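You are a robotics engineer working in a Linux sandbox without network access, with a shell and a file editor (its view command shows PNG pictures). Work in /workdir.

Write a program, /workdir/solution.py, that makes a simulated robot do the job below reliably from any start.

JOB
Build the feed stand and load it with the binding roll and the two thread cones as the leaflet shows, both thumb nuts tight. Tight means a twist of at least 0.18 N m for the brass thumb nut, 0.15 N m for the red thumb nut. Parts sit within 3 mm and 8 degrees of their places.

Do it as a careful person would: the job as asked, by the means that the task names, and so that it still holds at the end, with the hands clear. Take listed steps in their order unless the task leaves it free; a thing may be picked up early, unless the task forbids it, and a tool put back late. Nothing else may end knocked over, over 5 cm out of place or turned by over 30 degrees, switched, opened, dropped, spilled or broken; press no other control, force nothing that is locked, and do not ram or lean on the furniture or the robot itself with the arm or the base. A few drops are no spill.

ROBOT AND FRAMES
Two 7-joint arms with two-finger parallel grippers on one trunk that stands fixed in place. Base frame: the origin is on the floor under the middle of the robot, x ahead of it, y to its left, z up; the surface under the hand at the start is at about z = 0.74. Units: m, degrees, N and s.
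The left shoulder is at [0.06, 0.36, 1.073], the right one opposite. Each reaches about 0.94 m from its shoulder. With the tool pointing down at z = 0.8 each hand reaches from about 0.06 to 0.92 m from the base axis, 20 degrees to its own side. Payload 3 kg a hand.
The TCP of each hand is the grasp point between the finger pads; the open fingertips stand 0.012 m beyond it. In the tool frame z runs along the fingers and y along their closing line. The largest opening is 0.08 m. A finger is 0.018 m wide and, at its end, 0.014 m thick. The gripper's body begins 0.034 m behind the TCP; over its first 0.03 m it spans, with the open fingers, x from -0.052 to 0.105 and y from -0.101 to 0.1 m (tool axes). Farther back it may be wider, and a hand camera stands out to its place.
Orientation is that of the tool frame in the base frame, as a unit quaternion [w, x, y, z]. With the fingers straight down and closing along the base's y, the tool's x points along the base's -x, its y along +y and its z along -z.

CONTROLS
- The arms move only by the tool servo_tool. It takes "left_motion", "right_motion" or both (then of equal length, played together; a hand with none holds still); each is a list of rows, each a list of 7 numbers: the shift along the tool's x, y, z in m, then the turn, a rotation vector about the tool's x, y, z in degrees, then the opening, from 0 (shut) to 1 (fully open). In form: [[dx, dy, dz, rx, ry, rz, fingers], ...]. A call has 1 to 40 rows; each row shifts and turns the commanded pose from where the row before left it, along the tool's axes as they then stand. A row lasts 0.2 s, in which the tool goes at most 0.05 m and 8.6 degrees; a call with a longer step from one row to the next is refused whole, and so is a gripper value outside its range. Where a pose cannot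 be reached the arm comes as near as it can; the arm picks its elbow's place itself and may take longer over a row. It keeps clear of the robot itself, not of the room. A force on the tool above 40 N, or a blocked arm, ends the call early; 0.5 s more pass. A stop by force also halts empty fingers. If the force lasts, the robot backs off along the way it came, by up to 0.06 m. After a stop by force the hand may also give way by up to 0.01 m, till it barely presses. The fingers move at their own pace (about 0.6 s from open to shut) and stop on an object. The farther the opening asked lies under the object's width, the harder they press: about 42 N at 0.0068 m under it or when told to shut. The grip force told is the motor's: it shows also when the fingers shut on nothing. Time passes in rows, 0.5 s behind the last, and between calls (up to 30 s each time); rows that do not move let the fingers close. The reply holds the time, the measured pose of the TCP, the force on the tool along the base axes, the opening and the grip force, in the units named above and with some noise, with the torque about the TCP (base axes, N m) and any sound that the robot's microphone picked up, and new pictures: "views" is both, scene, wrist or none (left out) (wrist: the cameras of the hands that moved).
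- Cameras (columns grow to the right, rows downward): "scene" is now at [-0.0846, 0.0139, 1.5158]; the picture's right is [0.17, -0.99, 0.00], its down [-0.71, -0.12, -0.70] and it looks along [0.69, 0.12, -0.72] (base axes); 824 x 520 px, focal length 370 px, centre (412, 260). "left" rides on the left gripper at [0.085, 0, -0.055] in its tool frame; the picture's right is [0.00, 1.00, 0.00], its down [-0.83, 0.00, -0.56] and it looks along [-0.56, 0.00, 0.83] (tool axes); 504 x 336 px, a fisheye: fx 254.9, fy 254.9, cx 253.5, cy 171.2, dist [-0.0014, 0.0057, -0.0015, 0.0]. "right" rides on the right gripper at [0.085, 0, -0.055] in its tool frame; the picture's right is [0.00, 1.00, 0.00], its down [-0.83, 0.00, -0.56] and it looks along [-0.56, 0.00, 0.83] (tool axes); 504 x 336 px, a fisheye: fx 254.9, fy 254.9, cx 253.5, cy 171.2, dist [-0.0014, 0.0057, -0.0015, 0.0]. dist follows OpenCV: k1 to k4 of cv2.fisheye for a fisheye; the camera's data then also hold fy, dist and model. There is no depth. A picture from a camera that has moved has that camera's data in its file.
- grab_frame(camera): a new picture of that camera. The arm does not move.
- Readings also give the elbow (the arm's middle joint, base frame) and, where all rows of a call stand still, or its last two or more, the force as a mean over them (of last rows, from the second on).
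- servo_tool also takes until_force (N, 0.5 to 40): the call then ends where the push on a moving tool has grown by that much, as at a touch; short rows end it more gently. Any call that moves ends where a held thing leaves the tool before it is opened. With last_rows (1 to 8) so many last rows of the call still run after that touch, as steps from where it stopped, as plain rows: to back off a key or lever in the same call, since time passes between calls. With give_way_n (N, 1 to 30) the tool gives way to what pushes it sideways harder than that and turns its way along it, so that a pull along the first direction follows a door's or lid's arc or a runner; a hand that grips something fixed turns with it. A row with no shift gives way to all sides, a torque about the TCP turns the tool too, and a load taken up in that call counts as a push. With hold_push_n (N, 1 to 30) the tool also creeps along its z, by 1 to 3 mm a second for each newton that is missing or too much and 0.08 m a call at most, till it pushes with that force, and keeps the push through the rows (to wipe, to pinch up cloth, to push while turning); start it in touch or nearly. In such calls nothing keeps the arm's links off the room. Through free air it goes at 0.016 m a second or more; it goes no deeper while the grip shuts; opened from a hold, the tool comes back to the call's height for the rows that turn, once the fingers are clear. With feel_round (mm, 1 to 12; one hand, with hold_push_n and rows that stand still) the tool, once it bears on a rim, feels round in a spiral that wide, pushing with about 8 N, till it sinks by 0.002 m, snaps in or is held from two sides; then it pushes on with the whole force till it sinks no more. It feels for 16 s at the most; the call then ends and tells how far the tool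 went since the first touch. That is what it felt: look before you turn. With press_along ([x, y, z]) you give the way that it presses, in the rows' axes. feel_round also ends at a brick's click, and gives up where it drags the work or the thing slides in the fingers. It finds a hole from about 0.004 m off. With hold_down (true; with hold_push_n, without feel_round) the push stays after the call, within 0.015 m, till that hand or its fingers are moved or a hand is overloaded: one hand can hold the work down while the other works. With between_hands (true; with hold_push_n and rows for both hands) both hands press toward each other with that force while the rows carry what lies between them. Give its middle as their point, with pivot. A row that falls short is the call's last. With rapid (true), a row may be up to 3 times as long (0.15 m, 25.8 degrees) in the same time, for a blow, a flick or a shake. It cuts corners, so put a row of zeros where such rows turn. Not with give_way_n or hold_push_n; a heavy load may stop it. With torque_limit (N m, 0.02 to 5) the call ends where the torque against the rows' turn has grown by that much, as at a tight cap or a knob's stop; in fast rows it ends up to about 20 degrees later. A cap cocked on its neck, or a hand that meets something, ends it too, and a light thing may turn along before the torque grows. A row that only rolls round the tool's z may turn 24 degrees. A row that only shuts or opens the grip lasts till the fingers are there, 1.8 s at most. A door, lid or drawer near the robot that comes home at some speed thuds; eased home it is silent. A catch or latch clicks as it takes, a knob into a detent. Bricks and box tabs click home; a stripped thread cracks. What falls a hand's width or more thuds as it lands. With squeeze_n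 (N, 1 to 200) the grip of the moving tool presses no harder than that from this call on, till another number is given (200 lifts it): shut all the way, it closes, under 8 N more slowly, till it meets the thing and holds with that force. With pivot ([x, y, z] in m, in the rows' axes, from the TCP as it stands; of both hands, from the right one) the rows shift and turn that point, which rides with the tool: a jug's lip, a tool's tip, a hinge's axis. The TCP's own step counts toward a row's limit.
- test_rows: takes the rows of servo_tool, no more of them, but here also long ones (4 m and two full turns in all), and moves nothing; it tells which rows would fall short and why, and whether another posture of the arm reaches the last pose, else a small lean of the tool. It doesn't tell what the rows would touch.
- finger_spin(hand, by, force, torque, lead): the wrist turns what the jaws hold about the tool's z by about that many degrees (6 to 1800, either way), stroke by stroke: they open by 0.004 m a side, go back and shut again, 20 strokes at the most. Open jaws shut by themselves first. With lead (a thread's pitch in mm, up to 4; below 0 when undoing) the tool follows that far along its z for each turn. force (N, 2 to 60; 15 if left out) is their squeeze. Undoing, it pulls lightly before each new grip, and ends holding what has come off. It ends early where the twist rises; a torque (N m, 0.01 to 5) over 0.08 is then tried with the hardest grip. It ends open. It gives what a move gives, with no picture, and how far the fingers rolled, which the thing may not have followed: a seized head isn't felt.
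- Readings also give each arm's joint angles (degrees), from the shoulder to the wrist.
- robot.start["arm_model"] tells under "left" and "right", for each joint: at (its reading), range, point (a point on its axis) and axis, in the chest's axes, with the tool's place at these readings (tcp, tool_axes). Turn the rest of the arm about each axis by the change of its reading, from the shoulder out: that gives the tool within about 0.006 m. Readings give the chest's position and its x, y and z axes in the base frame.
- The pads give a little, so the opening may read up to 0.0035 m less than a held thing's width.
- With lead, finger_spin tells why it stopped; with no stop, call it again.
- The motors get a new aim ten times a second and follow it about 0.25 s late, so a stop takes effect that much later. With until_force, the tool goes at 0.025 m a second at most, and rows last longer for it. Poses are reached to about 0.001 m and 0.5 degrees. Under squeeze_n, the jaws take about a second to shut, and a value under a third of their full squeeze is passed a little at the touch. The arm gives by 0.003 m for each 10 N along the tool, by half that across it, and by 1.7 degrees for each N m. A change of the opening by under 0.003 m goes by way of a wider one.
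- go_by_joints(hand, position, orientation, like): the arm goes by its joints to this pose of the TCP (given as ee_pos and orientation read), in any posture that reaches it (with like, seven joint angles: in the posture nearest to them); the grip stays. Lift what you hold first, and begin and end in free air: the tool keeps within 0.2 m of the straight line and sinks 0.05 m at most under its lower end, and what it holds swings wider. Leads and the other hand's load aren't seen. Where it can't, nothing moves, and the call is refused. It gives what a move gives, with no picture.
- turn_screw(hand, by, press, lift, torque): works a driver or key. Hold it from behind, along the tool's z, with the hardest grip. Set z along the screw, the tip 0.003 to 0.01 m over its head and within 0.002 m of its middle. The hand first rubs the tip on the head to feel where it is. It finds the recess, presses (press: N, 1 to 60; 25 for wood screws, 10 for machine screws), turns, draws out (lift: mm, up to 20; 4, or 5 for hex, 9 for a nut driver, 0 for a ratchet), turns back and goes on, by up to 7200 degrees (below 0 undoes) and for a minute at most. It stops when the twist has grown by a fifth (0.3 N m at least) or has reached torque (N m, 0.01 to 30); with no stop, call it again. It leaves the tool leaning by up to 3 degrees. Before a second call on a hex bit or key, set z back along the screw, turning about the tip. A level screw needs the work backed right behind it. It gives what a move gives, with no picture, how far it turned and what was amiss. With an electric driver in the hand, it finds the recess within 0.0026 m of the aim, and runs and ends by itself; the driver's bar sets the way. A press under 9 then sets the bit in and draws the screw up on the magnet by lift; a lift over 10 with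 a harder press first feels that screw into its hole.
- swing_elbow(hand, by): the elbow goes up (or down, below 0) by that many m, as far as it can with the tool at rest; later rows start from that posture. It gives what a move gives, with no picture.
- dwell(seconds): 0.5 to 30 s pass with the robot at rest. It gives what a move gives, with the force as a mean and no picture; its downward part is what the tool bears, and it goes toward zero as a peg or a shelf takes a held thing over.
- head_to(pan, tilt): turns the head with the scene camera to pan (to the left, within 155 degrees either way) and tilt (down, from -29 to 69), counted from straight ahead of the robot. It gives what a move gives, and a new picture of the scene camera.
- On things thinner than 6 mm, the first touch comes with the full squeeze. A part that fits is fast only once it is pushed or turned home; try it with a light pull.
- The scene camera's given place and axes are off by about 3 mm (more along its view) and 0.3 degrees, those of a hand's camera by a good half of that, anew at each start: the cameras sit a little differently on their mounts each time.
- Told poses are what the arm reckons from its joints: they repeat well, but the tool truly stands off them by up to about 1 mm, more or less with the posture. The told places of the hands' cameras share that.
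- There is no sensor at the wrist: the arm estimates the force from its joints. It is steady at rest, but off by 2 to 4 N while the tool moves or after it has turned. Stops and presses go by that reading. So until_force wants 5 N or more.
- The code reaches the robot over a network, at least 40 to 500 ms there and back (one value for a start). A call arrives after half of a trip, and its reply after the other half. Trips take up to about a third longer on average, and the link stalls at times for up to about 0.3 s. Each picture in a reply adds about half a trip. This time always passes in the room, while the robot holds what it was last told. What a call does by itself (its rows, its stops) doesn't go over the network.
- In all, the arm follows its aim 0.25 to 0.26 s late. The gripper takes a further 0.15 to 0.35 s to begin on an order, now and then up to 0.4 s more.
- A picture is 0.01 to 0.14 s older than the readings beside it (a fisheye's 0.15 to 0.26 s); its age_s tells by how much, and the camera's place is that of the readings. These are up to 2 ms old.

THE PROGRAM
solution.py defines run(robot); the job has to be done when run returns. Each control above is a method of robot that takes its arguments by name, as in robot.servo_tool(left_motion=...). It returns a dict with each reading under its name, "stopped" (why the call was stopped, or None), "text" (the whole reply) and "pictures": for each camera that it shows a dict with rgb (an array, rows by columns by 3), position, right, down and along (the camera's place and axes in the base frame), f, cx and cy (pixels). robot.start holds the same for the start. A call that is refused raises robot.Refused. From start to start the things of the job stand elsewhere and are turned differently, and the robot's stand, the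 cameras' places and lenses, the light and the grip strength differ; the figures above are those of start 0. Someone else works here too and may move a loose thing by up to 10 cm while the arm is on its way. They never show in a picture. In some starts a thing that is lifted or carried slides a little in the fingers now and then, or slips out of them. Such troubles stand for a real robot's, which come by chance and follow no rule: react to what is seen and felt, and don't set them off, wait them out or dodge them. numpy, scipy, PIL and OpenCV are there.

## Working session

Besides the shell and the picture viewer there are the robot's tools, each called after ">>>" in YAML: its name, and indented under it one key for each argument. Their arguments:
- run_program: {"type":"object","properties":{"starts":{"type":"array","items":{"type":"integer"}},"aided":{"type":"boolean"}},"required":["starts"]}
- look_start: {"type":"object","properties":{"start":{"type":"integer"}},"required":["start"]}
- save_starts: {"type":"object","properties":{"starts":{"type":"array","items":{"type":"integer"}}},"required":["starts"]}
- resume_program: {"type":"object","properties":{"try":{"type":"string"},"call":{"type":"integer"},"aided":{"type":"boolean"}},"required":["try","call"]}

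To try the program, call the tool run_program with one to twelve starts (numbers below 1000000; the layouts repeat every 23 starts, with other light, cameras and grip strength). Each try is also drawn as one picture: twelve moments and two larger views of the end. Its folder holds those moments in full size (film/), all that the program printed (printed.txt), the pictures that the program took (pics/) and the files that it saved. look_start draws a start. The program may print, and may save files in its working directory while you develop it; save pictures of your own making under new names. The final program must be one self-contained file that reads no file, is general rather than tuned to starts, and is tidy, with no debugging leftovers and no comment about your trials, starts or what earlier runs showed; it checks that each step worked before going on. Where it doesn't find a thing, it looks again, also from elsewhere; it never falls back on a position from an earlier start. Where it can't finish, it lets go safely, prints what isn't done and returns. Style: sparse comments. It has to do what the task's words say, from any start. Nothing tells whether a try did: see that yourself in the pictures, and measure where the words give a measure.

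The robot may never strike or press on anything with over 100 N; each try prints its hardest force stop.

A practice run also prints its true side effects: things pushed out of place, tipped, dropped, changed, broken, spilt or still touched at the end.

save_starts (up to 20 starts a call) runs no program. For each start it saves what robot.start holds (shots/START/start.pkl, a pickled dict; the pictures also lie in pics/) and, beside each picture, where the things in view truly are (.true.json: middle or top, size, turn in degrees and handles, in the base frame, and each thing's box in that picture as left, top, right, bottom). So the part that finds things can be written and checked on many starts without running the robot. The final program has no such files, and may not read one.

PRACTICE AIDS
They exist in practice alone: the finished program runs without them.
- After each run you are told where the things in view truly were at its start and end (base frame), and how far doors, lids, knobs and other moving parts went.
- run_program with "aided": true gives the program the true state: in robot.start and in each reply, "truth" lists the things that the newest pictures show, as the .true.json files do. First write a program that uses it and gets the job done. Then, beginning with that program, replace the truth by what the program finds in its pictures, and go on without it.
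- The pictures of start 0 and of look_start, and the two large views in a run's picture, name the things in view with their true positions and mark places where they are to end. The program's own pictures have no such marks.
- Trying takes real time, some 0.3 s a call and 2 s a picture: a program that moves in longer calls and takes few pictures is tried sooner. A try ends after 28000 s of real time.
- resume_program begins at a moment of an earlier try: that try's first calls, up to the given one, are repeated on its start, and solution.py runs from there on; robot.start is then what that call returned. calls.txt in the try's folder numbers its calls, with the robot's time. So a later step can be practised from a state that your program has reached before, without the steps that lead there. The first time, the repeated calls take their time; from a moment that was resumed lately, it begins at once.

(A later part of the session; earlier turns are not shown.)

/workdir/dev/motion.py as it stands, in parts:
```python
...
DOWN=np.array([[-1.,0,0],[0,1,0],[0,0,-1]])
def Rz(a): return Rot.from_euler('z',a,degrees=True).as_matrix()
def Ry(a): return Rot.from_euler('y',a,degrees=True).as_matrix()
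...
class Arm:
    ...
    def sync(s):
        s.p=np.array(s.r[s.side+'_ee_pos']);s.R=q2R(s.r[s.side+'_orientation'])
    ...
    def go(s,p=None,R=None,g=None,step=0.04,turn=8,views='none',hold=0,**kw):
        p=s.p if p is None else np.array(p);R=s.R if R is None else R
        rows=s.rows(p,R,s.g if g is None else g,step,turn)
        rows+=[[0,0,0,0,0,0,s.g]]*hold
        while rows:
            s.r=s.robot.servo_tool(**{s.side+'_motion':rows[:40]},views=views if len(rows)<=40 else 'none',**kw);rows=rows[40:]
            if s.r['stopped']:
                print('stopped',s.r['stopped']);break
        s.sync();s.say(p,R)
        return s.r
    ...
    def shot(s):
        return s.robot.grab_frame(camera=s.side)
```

View /workdir/pics/t.png

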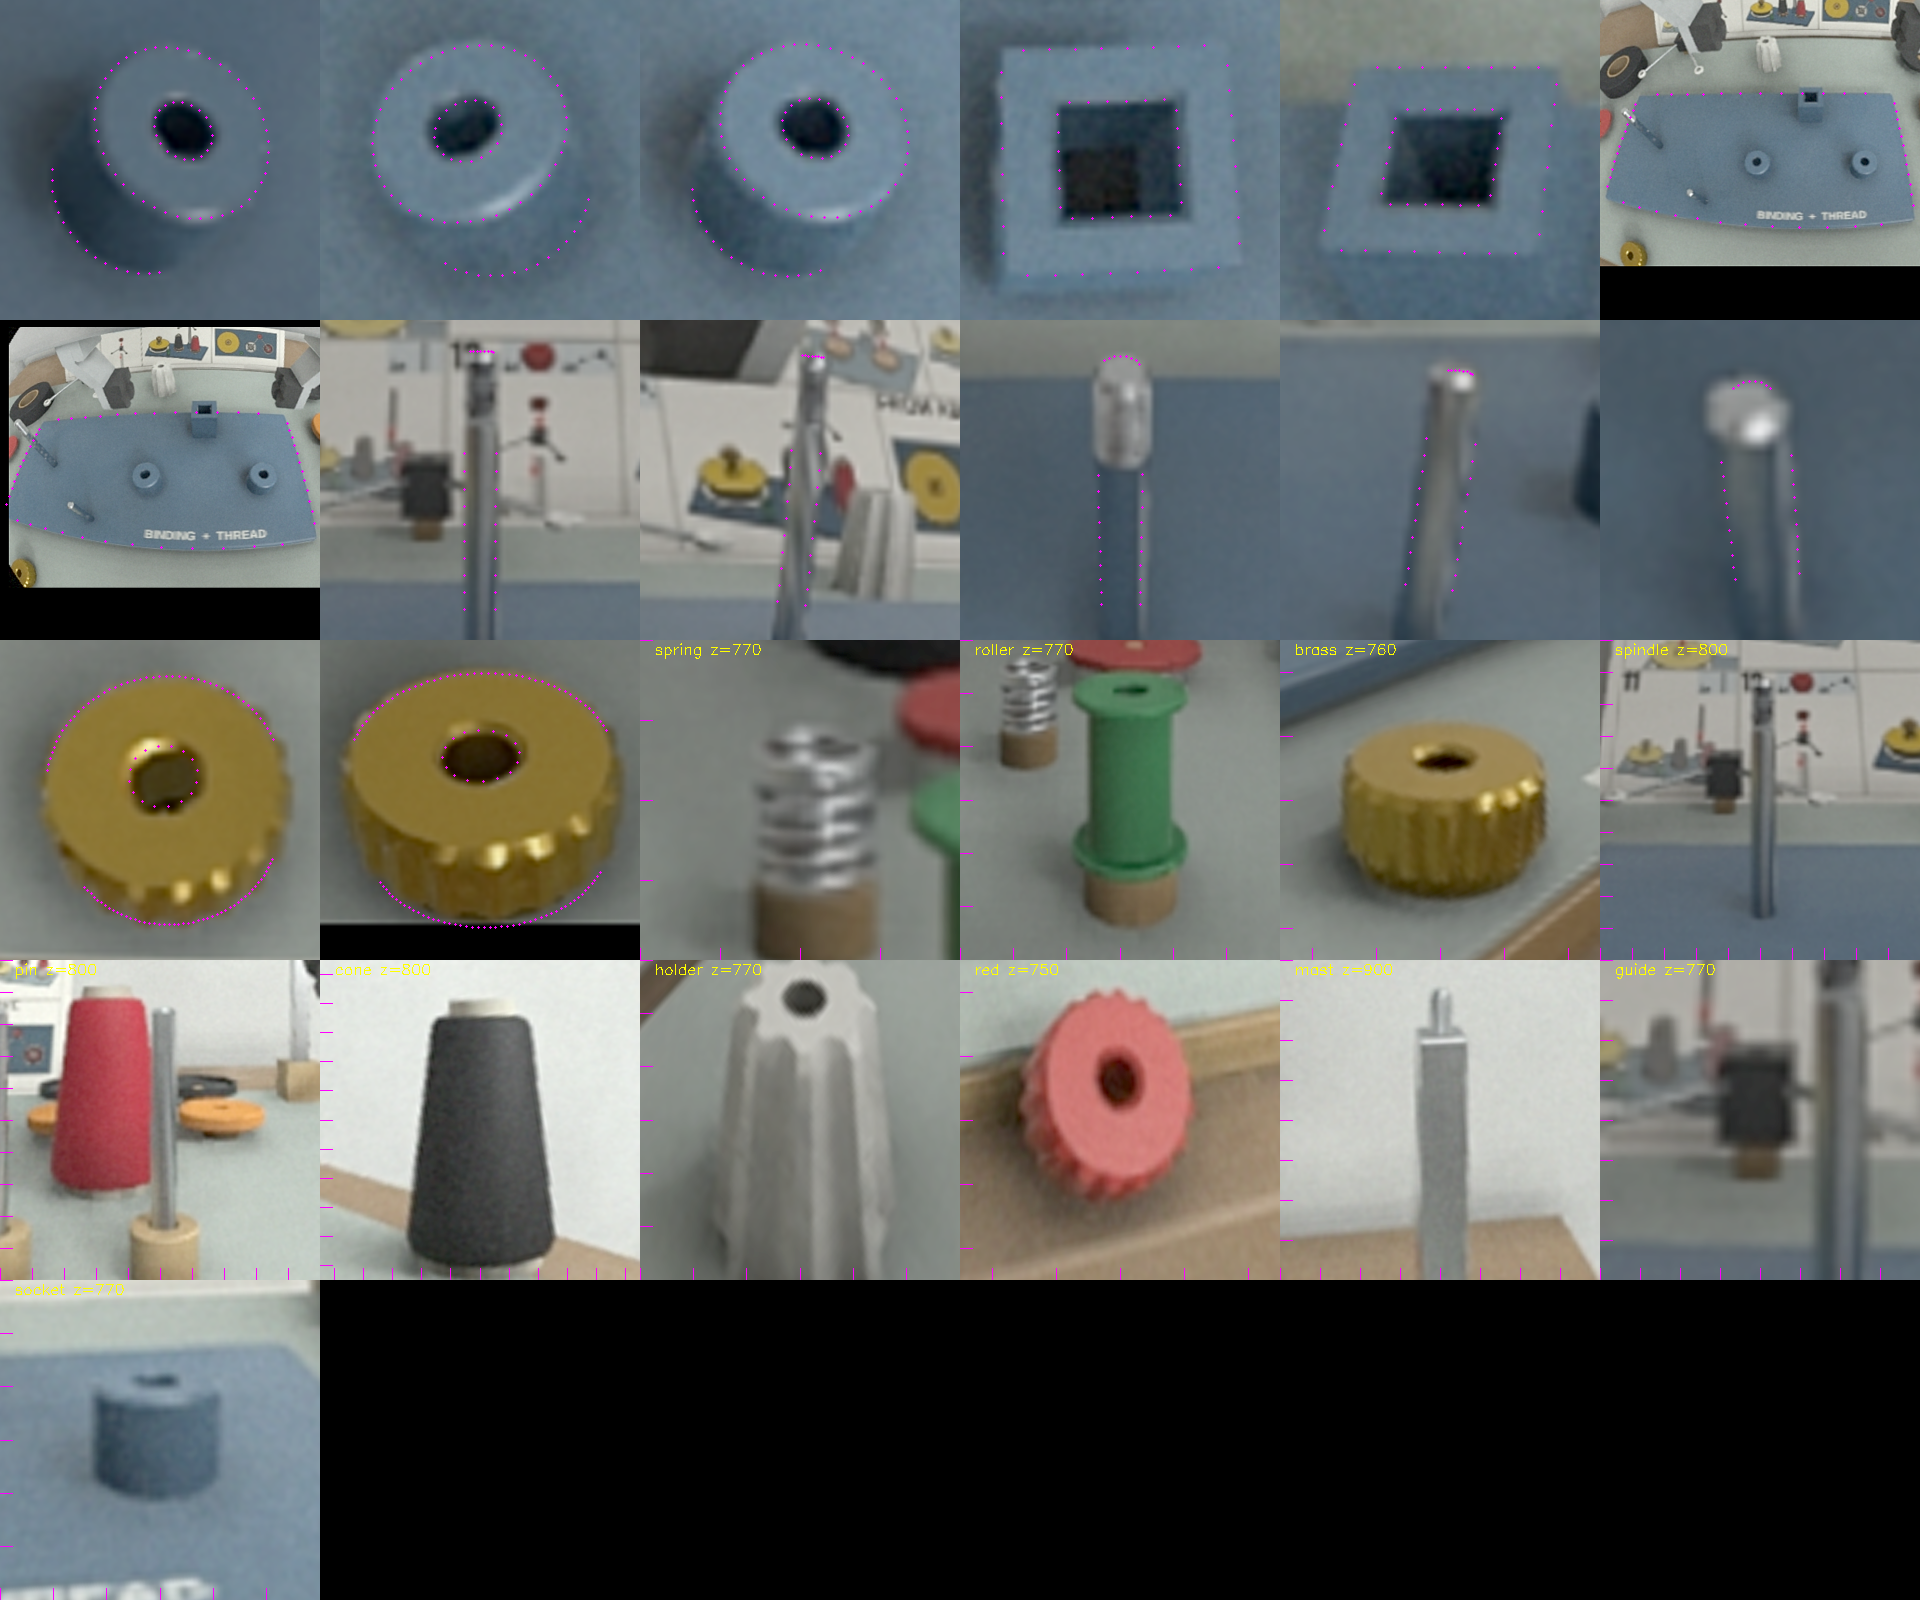

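```bash
cd /workdir
cat dev/motion.py | sed 's/s.sync();s.say(p,R)/s.sync()/' > solution.py
cat >> solution.py <<'EOF'
def short(A,tag):
    r=A.r;s=A.side
    print(tag,r['time_s'],(A.p*1000).round(1),'F',r[s+'_ft_force'],'w',r[s+'_opening'],r[s+'_grasp_force'],[l for l in r['text'].split('\n') if not l.split(':')[0].startswith(('time','left_','right_','chest','head')) and 'joints allow' not in l])
def truth(r,name):
    print('   ',[(t['centre'],t['tilt'],t['foot_top_z']) for t in r.get('truth',[]) if name in t['name']])
def run(robot):
    L=Arm(robot,'left');R=Arm(robot,'right')
    off=[t for t in robot.start['truth'] if 'washer' in t['name']][0]['centre'][1]*1000-292
    six=off<-10
    E={'left':[-.3,-1.1,-.7] if six else [-1.26,.87,0],'right':[-1.15,.55,-.7]}
    def go(A,p,yaw=0,g=None,tilt=0,**k):
        A.go((np.array(p,float)+E[A.side])/1000,Rz(yaw)@Ry(-tilt)@DOWN if abs(yaw)<170 else Ry(-tilt)@Rz(yaw)@DOWN,g=None if g is None else g/80,**k)
    def pick(A,p,w,H=880,yaw=0,sq=20,tilt=0):
        go(A,[p[0],p[1],H],yaw,w,tilt);go(A,[p[0],p[1],p[2]+20],yaw,tilt=tilt,hold=1);go(A,p,yaw,tilt=tilt,step=0.01,hold=1);A.shot()
        A.go(g=0,squeeze_n=sq,hold=3);short(A,'grip')
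        go(A,[p[0],p[1],p[2]+25],yaw,tilt=tilt,step=0.01);go(A,[p[0],p[1],H],yaw,tilt=tilt,hold=1);A.shot()
    def place(A,p,z0,w,name,H=880,yaw=0,tilt=0,F=8):
        go(A,[p[0],p[1],H],yaw,tilt=tilt);go(A,[p[0],p[1],z0+4],yaw,tilt=tilt,hold=1);go(A,[p[0],p[1],z0],yaw,tilt=tilt,hold=2);truth(A.shot(),name)
        go(A,p,yaw,tilt=tilt,step=0.004,until_force=F);short(A,name)
        if w is None: return
        A.go(g=w/80,hold=3);A.go([A.p[0],A.p[1],H/1000],hold=1);truth(A.shot(),name)
    B=np.array([695,60+off])
    if six:
        R.go([0.5,-0.4,1.1]);S=B+[0,100]
        pick(L,[593,245,780],40);place(L,[*(B+[-55,30]),778],822,35,'roller')
        pick(L,[720,242,769],70);place(L,[*S,808],850,65,'washer')
        pick(L,[753,429,768.5],60,yaw=0);place(L,[*S,808],858,55,'white')
        pick(L,[820-33*np.cos(np.radians(-20)),248-33*np.sin(np.radians(-20)),777],36,yaw=70,sq=40)
        c=S+Rz(70)[:2,:2]@[-13.5,33]
        place(L,[*c,807],870,34,'roll',yaw=70,H=890)
        go(L,[*(S+Rz(70)[:2,:2]@[-70,0]),890],70,60);go(L,[*(S+Rz(70)[:2,:2]@[-70,0]),801],70,hold=1);truth(L.shot(),'roll')
        go(L,[*(S+Rz(70)[:2,:2]@[-44,0]),801],70,step=0.003,until_force=7);short(L,'push')
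        go(L,[*(S+Rz(70)[:2,:2]@[-55,0]),801],70);go(L,[*(S+Rz(70)[:2,:2]@[-55,0]),880],70,hold=1);truth(L.shot(),'roll')
        pick(L,[590,363,768.5],55);place(L,[*S,808],858,50,'yellow')
        pick(L,[653,272,775],35,sq=10);place(L,[*S,822],856,30,'spring')
        pick(L,[566.3,121.1,767],50);place(L,[*S,840],857,None,'spring',F=6)
        for i in range(3):
            L.r=robot.finger_spin(hand='left',by=720,force=15,torque=0.25,lead=1.25);L.sync();short(L,'spin');truth(L.shot(),'spring')
        go(L,[*S,900],g=80,hold=1);L.shot()
    else:
        L.go([0.5,0.3,1.1]);P=[B+[-18,-22],B+[-18,-120]]
        for y,s in zip((-155,-207),P):
            pick(R,[593,y,822],30,H=940,yaw=90 );place(R,[*s,828],856,25,'pin',H=940,yaw=90)
        for y,s in zip((-168,-256),P):
            pick(R,[825+10,y,770],78,H=900,tilt=0);place(R,[*s,820],862,72,'plate',H=900)
        for y,s in zip((-168,-256),P):
            pick(R,[747,y,770],70,H=900,sq=10);place(R,[*s,820],862,66,'pad',H=900)
        for q,s in zip(((555,27),(648,-335)),P):
            pick(R,[*q,786],50,H=920,yaw=90 if q[1]<0 else 0);place(R,[*s,825],888,45,'holder',H=920,yaw=90)
        for q,s in zip(((777,-366,832),(655,-420,820)),P):
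            pick(R,q,60,H=990,yaw=0);place(R,[*s,870],934,55,'cone',H=990,yaw=0)
        pick(R,[844,-338,910],35,H=1075,sq=40);place(R,[*(B+[46.5,-71]),912],955,30,'xx',H=1075,F=12)
        go(R,[600,-300,1100],g=80)
        go(L,[700,250,1050],-90);go(L,[800,181,1000],-179.99,tilt=18)
        pick(L,[863.5,181,782],36,H=860,yaw=-179.99,tilt=18)
        go(L,[800,181,1000],-179.99,tilt=18)
        place(L,[*(B+[46.5,-71]),930],970,36,'xx',H=1000,yaw=-179.99,tilt=18,F=10)
EOF
```

```text
(no output)
```

>>> run_program:
  starts: [6,1]
  aided: true

```text
start 6: the program ran to its end; ended at 311 s after 125 calls; force stops 0; side effects: door lever is still touched; picture: runs/009_start6/film.png
truly, at the start (base frame, m): red felt washer middle [0.72, 0.242, 0.763], turned -90.0 degrees; white reel flange middle [0.753, 0.429, 0.759], turned 36.0 degrees; small binding roll middle [0.82, 0.248, 0.764], turned -90.0 degrees; yellow reel flange middle [0.59, 0.363, 0.76], turned 87.0 degrees; brake spring middle [0.653, 0.272, 0.769], turned -90.0 degrees; green guide roller middle [0.593, 0.245, 0.776], turned -90.0 degrees; spool pin middle [0.593, -0.205, 0.794], turned -90.0 degrees; spool plate middle [0.835, -0.218, 0.765], turned -90.0 degrees; orange foam pad middle [0.747, -0.218, 0.765], turned -90.0 degrees; cone holder middle [0.829, -0.005, 0.772], turned 48.0 degrees; small black thread cone middle [0.63, -0.427, 0.797], turned -50.0 degrees; spool pin middle [0.593, -0.257, 0.794], turned -90.0 degrees; spool plate middle [0.835, -0.306, 0.765], turned -90.0 degrees; orange foam pad middle [0.747, -0.306, 0.765], turned -90.0 degrees; cone holder middle [0.861, -0.466, 0.76], turned -137.0 degrees; small red thread cone middle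 [0.675, -0.239, 0.797], turned -82.0 degrees
truly, at the end (base frame, m): white reel flange middle [0.694, 0.11, 0.775], turned 39.0 degrees; small binding roll middle [0.695, 0.111, 0.783], turned -93.0 degrees; yellow reel flange middle [0.695, 0.11, 0.804], turned 87.0 degrees; brake spring middle [0.695, 0.109, 0.821], turned -92.0 degrees; green guide roller middle [0.639, 0.04, 0.779], turned -99.0 degrees; spool pin middle [0.593, -0.205, 0.794], turned -90.0 degrees; spool plate middle [0.835, -0.218, 0.765], turned -90.0 degrees; orange foam pad middle [0.747, -0.218, 0.765], turned -90.0 degrees; cone holder middle [0.829, -0.005, 0.772], turned 48.0 degrees; small black thread cone middle [0.63, -0.427, 0.797], turned -50.0 degrees; spool pin middle [0.593, -0.257, 0.794], turned -90.0 degrees; spool plate middle [0.835, -0.306, 0.765], turned -90.0 degrees; orange foam pad middle [0.747, -0.306, 0.765], turned -90.0 degrees; cone holder middle [0.861, -0.466, 0.76], turned -137.0 degrees; small red thread cone middle [0.675, -0.239, 0.797], turned -82.0 degrees; square mast middle [0.845, -0.388, 0.842], turned -90.0 degrees
w 0.06 0.1 ["stopped in row 3 (left hand): the force on the tool changed by as much as was asked; the commanded pose now lies on the row's line, as far along as the tool got"]
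    [([0.692, 0.104, 0.792], 10, [0.768, 0.815]), ([0.639, 0.04, 0.779], 0, [0.764, 0.794])]
grip 103.7 [589.3 362.3 767.9] F [0.5, 0.9, -0.2] w 0.0294 18.7 []
    [([0.695, 0.109, 0.85], 0, [0.841, 0.859])]
stopped stopped in row 4 (left hand): the force on the tool changed by as much as was asked; the commanded pose now lies on the row's line, as far along as the tool got
yellow 113.5 [695.1 109.4 852.7] F [-1.0, -0.1, -1.7] w 0.0294 18.6 ["stopped in row 4 (left hand): the force on the tool changed by as much as was asked; the commanded pose now lies on the row's line, as far along as the tool got"]
    [([0.695, 0.11, 0.817], 4, [0.803, 0.83])]
grip 124.3 [652.5 271.2 774.5] F [0.4, 0.7, -1.1] w 0.0159 8.7 []
    [([0.696, 0.109, 0.85], 0, [0.842, 0.858])]
stopped stopped in row 9 (left hand): the force on the tool changed by as much as was asked; the commanded pose now lies on the row's line, as far along as the tool got
spring 134.8 [695.1 109.4 824.5] F [-0.6, 0.4, 1.5] w 0.0159 8.4 ["stopped in row 9 (left hand): the force on the tool changed by as much as was asked; the commanded pose now lies on the row's line, as far along as the tool got"]
    [([0.695, 0.109, 0.821], 0, [0.813, 0.829])]
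grip 145.6 [566.4 119.7 766.1] F [0.0, -0.2, 0.7] w 0.0315 18.2 []
    [([0.695, 0.109, 0.821], 0, [0.813, 0.829])]
stopped stopped in row 4 (left hand): the force on the tool changed by as much as was asked; the commanded pose now lies on the row's line, as far along as the tool got
spring 154.4 [695.1 109.9 851.4] F [-0.6, -0.4, 0.7] w 0.0306 18.0 ["stopped in row 4 (left hand): the force on the tool changed by as much as was asked; the commanded pose now lies on the row's line, as far along as the tool got"]
spin 198.2 [694.8 109.9 849.2] F [0.8, 0.5, 1.0] w 0.0478 0.0 ['fingers rolled: 720.0', 'strokes: 5']
    [([0.695, 0.109, 0.821], 0, [0.813, 0.829])]
spin 252.0 [694.4 109.5 847.8] F [0.5, 1.0, 1.7] w 0.0478 0.0 ['fingers rolled: 720.0', 'strokes: 5']
    [([0.695, 0.109, 0.821], 0, [0.813, 0.829])]
spin 306.8 [693.7 109.6 846.1] F [-0.1, 1.0, 2.5] w 0.0478 0.1 ['fingers rolled: 720.0', 'strokes: 5']
    [([0.695, 0.109, 0.821], 0, [0.813, 0.829])]
stopped stopped in row 13 (left hand): the arm was blocked (forearm on something outside); the commanded pose is now the measured one

start 1: the program ran to its end; ended at 271 s after 197 calls; force stops 3, the hardest at 50 N; side effects: none; picture: runs/009_start1/film.png
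truly, at the start (base frame, m): red felt washer middle [0.72, 0.292, 0.763], turned -90.0 degrees; white reel flange middle [0.79, 0.485, 0.759], turned 2.0 degrees; small binding roll middle [0.82, 0.298, 0.764], turned -90.0 degrees; yellow reel flange middle [0.638, 0.502, 0.76], turned -101.0 degrees; brake spring middle [0.653, 0.322, 0.769], turned -90.0 degrees; green guide roller middle [0.593, 0.295, 0.776], turned -90.0 degrees; spool pin middle [0.593, -0.155, 0.794], turned -90.0 degrees; spool plate middle [0.835, -0.168, 0.765], turned -90.0 degrees; orange foam pad middle [0.747, -0.168, 0.765], turned -90.0 degrees; cone holder middle [0.555, 0.027, 0.772], turned 144.0 degrees; small black thread cone middle [0.777, -0.366, 0.797], turned 75.0 degrees; spool pin middle [0.593, -0.207, 0.794], turned -90.0 degrees; spool plate middle [0.835, -0.256, 0.765], turned -90.0 degrees; orange foam pad middle [0.747, -0.256, 0.765], turned -90.0 degrees; cone holder middle [0.648, -0.335, 0.772], turned 135.0 degrees; small red thread cone middle [0.655, -0.42, 0.785], turned 126.0 degrees
truly, at the end (base frame, m): red felt washer middle [0.72, 0.292, 0.763], turned -90.0 degrees; white reel flange middle [0.79, 0.485, 0.759], turned 2.0 degrees; small binding roll middle [0.82, 0.298, 0.764], turned -90.0 degrees; yellow reel flange middle [0.638, 0.502, 0.76], turned -101.0 degrees; brake spring middle [0.653, 0.322, 0.769], turned -90.0 degrees; green guide roller middle [0.593, 0.295, 0.776], turned -90.0 degrees; spool plate middle [0.677, 0.038, 0.786], turned -90.0 degrees; orange foam pad middle [0.677, 0.038, 0.789], turned -90.0 degrees; small black thread cone middle [0.676, 0.038, 0.838], turned 76.0 degrees; spool plate middle [0.835, -0.256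, 0.765], turned -90.0 degrees; orange foam pad middle [0.677, -0.06, 0.786], turned -90.0 degrees; small red thread cone middle [0.677, -0.06, 0.835], turned 126.0 degrees; square mast middle [0.741, -0.011, 0.854], turned -90.0 degrees; thread guide arm middle [0.711, -0.011, 0.925], turned -90.0 degrees; brass thumb nut middle [0.653, 0.268, 0.759], turned -90.0 degrees; red thumb nut middle [0.573, -0.065, 0.759], turned 28.0 degrees
was asked; the commanded pose now lies on the row's line, as far along as the tool got"]
    [([0.677, 0.038, 0.813], 0, [0.793, 0.833]), ([0.648, -0.335, 0.772], 0, [0.752, 0.792])]
grip 155.7 [ 647.  -334.9  786. ] F [0.3, -1.5, 0.4] w 0.0286 18.2 ['stops so far: 3, the hardest at 50 N']
    [([0.677, 0.038, 0.813], 0, [0.793, 0.833]), ([0.676, -0.06, 0.873], 0, [0.853, 0.893])]
holder 166.4 [676.6 -59.7 825.1] F [-1.1, -1.4, 0.5] w 0.0286 17.7 ['stops so far: 3, the hardest at 50 N']
    [([0.677, 0.038, 0.813], 0, [0.793, 0.833]), ([0.677, -0.06, 0.81], 0, [0.79, 0.83])]
grip 178.1 [ 775.9 -365.6  831.6] F [1.3, -0.9, -3.2] w 0.0364 17.4 ['stops so far: 3, the hardest at 50 N']
    [([0.677, 0.038, 0.813], 0, [0.793, 0.833]), ([0.677, 0.039, 0.899], 1, [0.854, 0.944]), ([0.677, -0.06, 0.81], 0, [0.79, 0.83]), ([0.655, -0.42, 0.785], 0, [0.74, 0.83])]
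cone 190.1 [675.7  38.8 872.2] F [-1.6, -1.2, 5.5] w 0.0364 17.3 ['stops so far: 3, the hardest at 50 N']
    [([0.677, 0.038, 0.813], 0, [0.793, 0.833]), ([0.676, 0.038, 0.838], 0, [0.793, 0.883]), ([0.677, -0.06, 0.81], 0, [0.79, 0.83]), ([0.655, -0.42, 0.785], 0, [0.74, 0.83])]
grip 202.7 [ 653.7 -418.4  819.1] F [-0.3, 0.4, -0.3] w 0.0372 16.8 ['stops so far: 3, the hardest at 50 N']
    [([0.677, 0.038, 0.813], 0, [0.793, 0.833]), ([0.676, 0.038, 0.838], 0, [0.793, 0.883]), ([0.677, -0.06, 0.81], 0, [0.79, 0.83]), ([0.677, -0.059, 0.9], 1, [0.855, 0.945])]
cone 214.6 [676.  -59.  869.3] F [1.2, -0.2, -1.7] w 0.0372 17.3 ['stops so far: 3, the hardest at 50 N']
    [([0.677, 0.038, 0.813], 0, [0.793, 0.833]), ([0.676, 0.038, 0.838], 0, [0.793, 0.883]), ([0.677, -0.06, 0.81], 0, [0.79, 0.83]), ([0.677, -0.06, 0.835], 0, [0.79, 0.88])]
grip 226.1 [ 842.8 -337.   909.7] F [1.6, 0.6, 0.6] w 0.0118 36.9 ['stops so far: 3, the hardest at 50 N']
    []
stopped stopped in row 11 (right hand): the force on the tool changed by as much as was asked; the commanded pose now lies on the row's line, as far along as the tool got
xx 236.9 [740.6 -10.5 921.9] F [-3.3, -0.3, 1.4] w 0.0115 36.7 ['stops so far: 3, the hardest at 50 N', "stopped in row 11 (right hand): the force on the tool changed by as much as was asked; the commanded pose now lies on the row's line, as far along as the tool got"]
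    []
grip 256.3 [862.4 181.9 782. ] F [1.2, 0.3, 5.4] w 0.0199 18.3 ['stops so far: 3, the hardest at 50 N']
    []
xx 267.9 [740.7 -10.5 934. ] F [-0.9, 0.5, 4.8] w 0.0199 18.1 ['stops so far: 3, the hardest at 50 N']
    []
```

```bash
cd /workdir; ls; ls runs; cat solution.py
```

```text
dev
pics
runs
shots
solution.py
start0
003_start3
004_start6
005_start6
006_start6
007_start6
008_start1
008_start16
008_start5
008_start6
009_start1
009_start6
import numpy as np
from scipy.spatial.transform import Rotation as Rot
DOWN=np.array([[-1.,0,0],[0,1,0],[0,0,-1]])
def Rz(a): return Rot.from_euler('z',a,degrees=True).as_matrix()
def Ry(a): return Rot.from_euler('y',a,degrees=True).as_matrix()
def Rx(a): return Rot.from_euler('x',a,degrees=True).as_matrix()
def q2R(q): return Rot.from_quat([q[1],q[2],q[3],q[0]]).as_matrix()
class Arm:
    def __init__(s,robot,side):
        s.robot=robot;s.side=side;s.r=robot.start;s.sync();s.g=min(1,s.r[side+'_opening']/0.08)
    def sync(s):
        s.p=np.array(s.r[s.side+'_ee_pos']);s.R=q2R(s.r[s.side+'_orientation'])
    def rows(s,p,R,g,step=0.04,turn=8):
        p=np.array(p,float)
        rv=Rot.from_matrix(s.R.T@R).as_rotvec(degrees=True)
        n=int(max(1,np.ceil(np.linalg.norm(p-s.p)/step),np.ceil(np.linalg.norm(rv)/turn)))
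        out=[];Rc=s.R;dR=Rot.from_rotvec(rv/n,degrees=True).as_matrix()
        for i in range(n):
            out.append([float(v) for v in [*(Rc.T@(p-s.p)/n),*(rv/n),g]]);Rc=Rc@dR
        s.g=g
        return out
    def go(s,p=None,R=None,g=None,step=0.04,turn=8,views='none',hold=0,**kw):
        p=s.p if p is None else np.array(p);R=s.R if R is None else R
        rows=s.rows(p,R,s.g if g is None else g,step,turn)
        rows+=[[0,0,0,0,0,0,s.g]]*hold
        while rows:
            s.r=s.robot.servo_tool(**{s.side+'_motion':rows[:40]},views=views if len(rows)<=40 else 'none',**kw);rows=rows[40:]
            if s.r['stopped']:
                print('stopped',s.r['stopped']);break
        s.sync()
        return s.r
    def say(s,p,R):
        print(s.side,s.r['time_s'],'err',((s.p-p)*1000).round(1),Rot.from_matrix(s.R@R.T).as_rotvec(degrees=True).round(2),s.r[s.side+'_joint angles'],s.r[s.side+'_ft_force'],s.r[s.side+'_elbow'],s.r[s.side+'_opening'])
    def cam(s,c,R,**kw):
        return s.go(np.array(c)-R@np.array([0.085,0,-0.055]),R,**kw)
    def shot(s):
        return s.robot.grab_frame(camera=s.side)
def short(A,tag):
    r=A.r;s=A.side
    print(tag,r['time_s'],(A.p*1000).round(1),'F',r[s+'_ft_force'],'w',r[s+'_opening'],r[s+'_grasp_force'],[l for l in r['text'].split('\n') if not l.split(':')[0].startswith(('time','left_','right_','chest','head')) and 'joints allow' not in l])
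def truth(r,name):
    print('   ',[(t['centre'],t['tilt'],t['foot_top_z']) for t in r.get('truth',[]) if name in t['name']])
def run(robot):
    L=Arm(robot,'left');R=Arm(robot,'right')
    off=[t for t in robot.start['truth'] if 'washer' in t['name']][0]['centre'][1]*1000-292
    six=off<-10
    E={'left':[-.3,-1.1,-.7] if six else [-1.26,.87,0],'right':[-1.15,.55,-.7]}
    def go(A,p,yaw=0,g=None,tilt=0,**k):
        A.go((np.array(p,float)+E[A.side])/1000,Rz(yaw)@Ry(-tilt)@DOWN if abs(yaw)<170 else Ry(-tilt)@Rz(yaw)@DOWN,g=None if g is None else g/80,**k)
    def pick(A,p,w,H=880,yaw=0,sq=20,tilt=0):
        go(A,[p[0],p[1],H],yaw,w,tilt);go(A,[p[0],p[1],p[2]+20],yaw,tilt=tilt,hold=1);go(A,p,yaw,tilt=tilt,step=0.01,hold=1);A.shot()
        A.go(g=0,squeeze_n=sq,hold=3);short(A,'grip')
        go(A,[p[0],p[1],p[2]+25],yaw,tilt=tilt,step=0.01);go(A,[p[0],p[1],H],yaw,tilt=tilt,hold=1);A.shot()
    def place(A,p,z0,w,name,H=880,yaw=0,tilt=0,F=8):
        go(A,[p[0],p[1],H],yaw,tilt=tilt);go(A,[p[0],p[1],z0+4],yaw,tilt=tilt,hold=1);go(A,[p[0],p[1],z0],yaw,tilt=tilt,hold=2);truth(A.shot(),name)
        go(A,p,yaw,tilt=tilt,step=0.004,until_force=F);short(A,name)
        if w is None: return
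        A.go(g=w/80,hold=3);A.go([A.p[0],A.p[1],H/1000],hold=1);truth(A.shot(),name)
    B=np.array([695,60+off])
    if six:
        R.go([0.5,-0.4,1.1]);S=B+[0,100]
        pick(L,[593,245,780],40);place(L,[*(B+[-55,30]),778],822,35,'roller')
        pick(L,[720,242,769],70);place(L,[*S,808],850,65,'washer')
        pick(L,[753,429,768.5],60,yaw=0);place(L,[*S,808],858,55,'white')
        pick(L,[820-33*np.cos(np.radians(-20)),248-33*np.sin(np.radians(-20)),777],36,yaw=70,sq=40)
        c=S+Rz(70)[:2,:2]@[-13.5,33]
        place(L,[*c,807],870,34,'roll',yaw=70,H=890)
        go(L,[*(S+Rz(70)[:2,:2]@[-70,0]),890],70,60);go(L,[*(S+Rz(70)[:2,:2]@[-70,0]),801],70,hold=1);truth(L.shot(),'roll')
        go(L,[*(S+Rz(70)[:2,:2]@[-44,0]),801],70,step=0.003,until_force=7);short(L,'push')
        go(L,[*(S+Rz(70)[:2,:2]@[-55,0]),801],70);go(L,[*(S+Rz(70)[:2,:2]@[-55,0]),880],70,hold=1);truth(L.shot(),'roll')
        pick(L,[590,363,768.5],55);place(L,[*S,808],858,50,'yellow')
        pick(L,[653,272,775],35,sq=10);place(L,[*S,822],856,30,'spring')
        pick(L,[566.3,121.1,767],50);place(L,[*S,840],857,None,'spring',F=6)
        for i in range(3):
            L.r=robot.finger_spin(hand='left',by=720,force=15,torque=0.25,lead=1.25);L.sync();short(L,'spin');truth(L.shot(),'spring')
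        go(L,[*S,900],g=80,hold=1);L.shot()
    else:
        L.go([0.5,0.3,1.1]);P=[B+[-18,-22],B+[-18,-120]]
        for y,s in zip((-155,-207),P):
            pick(R,[593,y,822],30,H=940,yaw=90 );place(R,[*s,828],856,25,'pin',H=940,yaw=90)
        for y,s in zip((-168,-256),P):
            pick(R,[825+10,y,770],78,H=900,tilt=0);place(R,[*s,820],862,72,'plate',H=900)
        for y,s in zip((-168,-256),P):
            pick(R,[747,y,770],70,H=900,sq=10);place(R,[*s,820],862,66,'pad',H=900)
        for q,s in zip(((555,27),(648,-335)),P):
            pick(R,[*q,786],50,H=920,yaw=90 if q[1]<0 else 0);place(R,[*s,825],888,45,'holder',H=920,yaw=90)
        for q,s in zip(((777,-366,832),(655,-420,820)),P):
            pick(R,q,60,H=990,yaw=0);place(R,[*s,870],934,55,'cone',H=990,yaw=0)
        pick(R,[844,-338,910],35,H=1075,sq=40);place(R,[*(B+[46.5,-71]),912],955,30,'xx',H=1075,F=12)
        go(R,[600,-300,1100],g=80)
        go(L,[700,250,1050],-90);go(L,[800,181,1000],-179.99,tilt=18)
        pick(L,[863.5,181,782],36,H=860,yaw=-179.99,tilt=18)
        go(L,[800,181,1000],-179.99,tilt=18)
        place(L,[*(B+[46.5,-71]),930],970,36,'xx',H=1000,yaw=-179.99,tilt=18,F=10)
```

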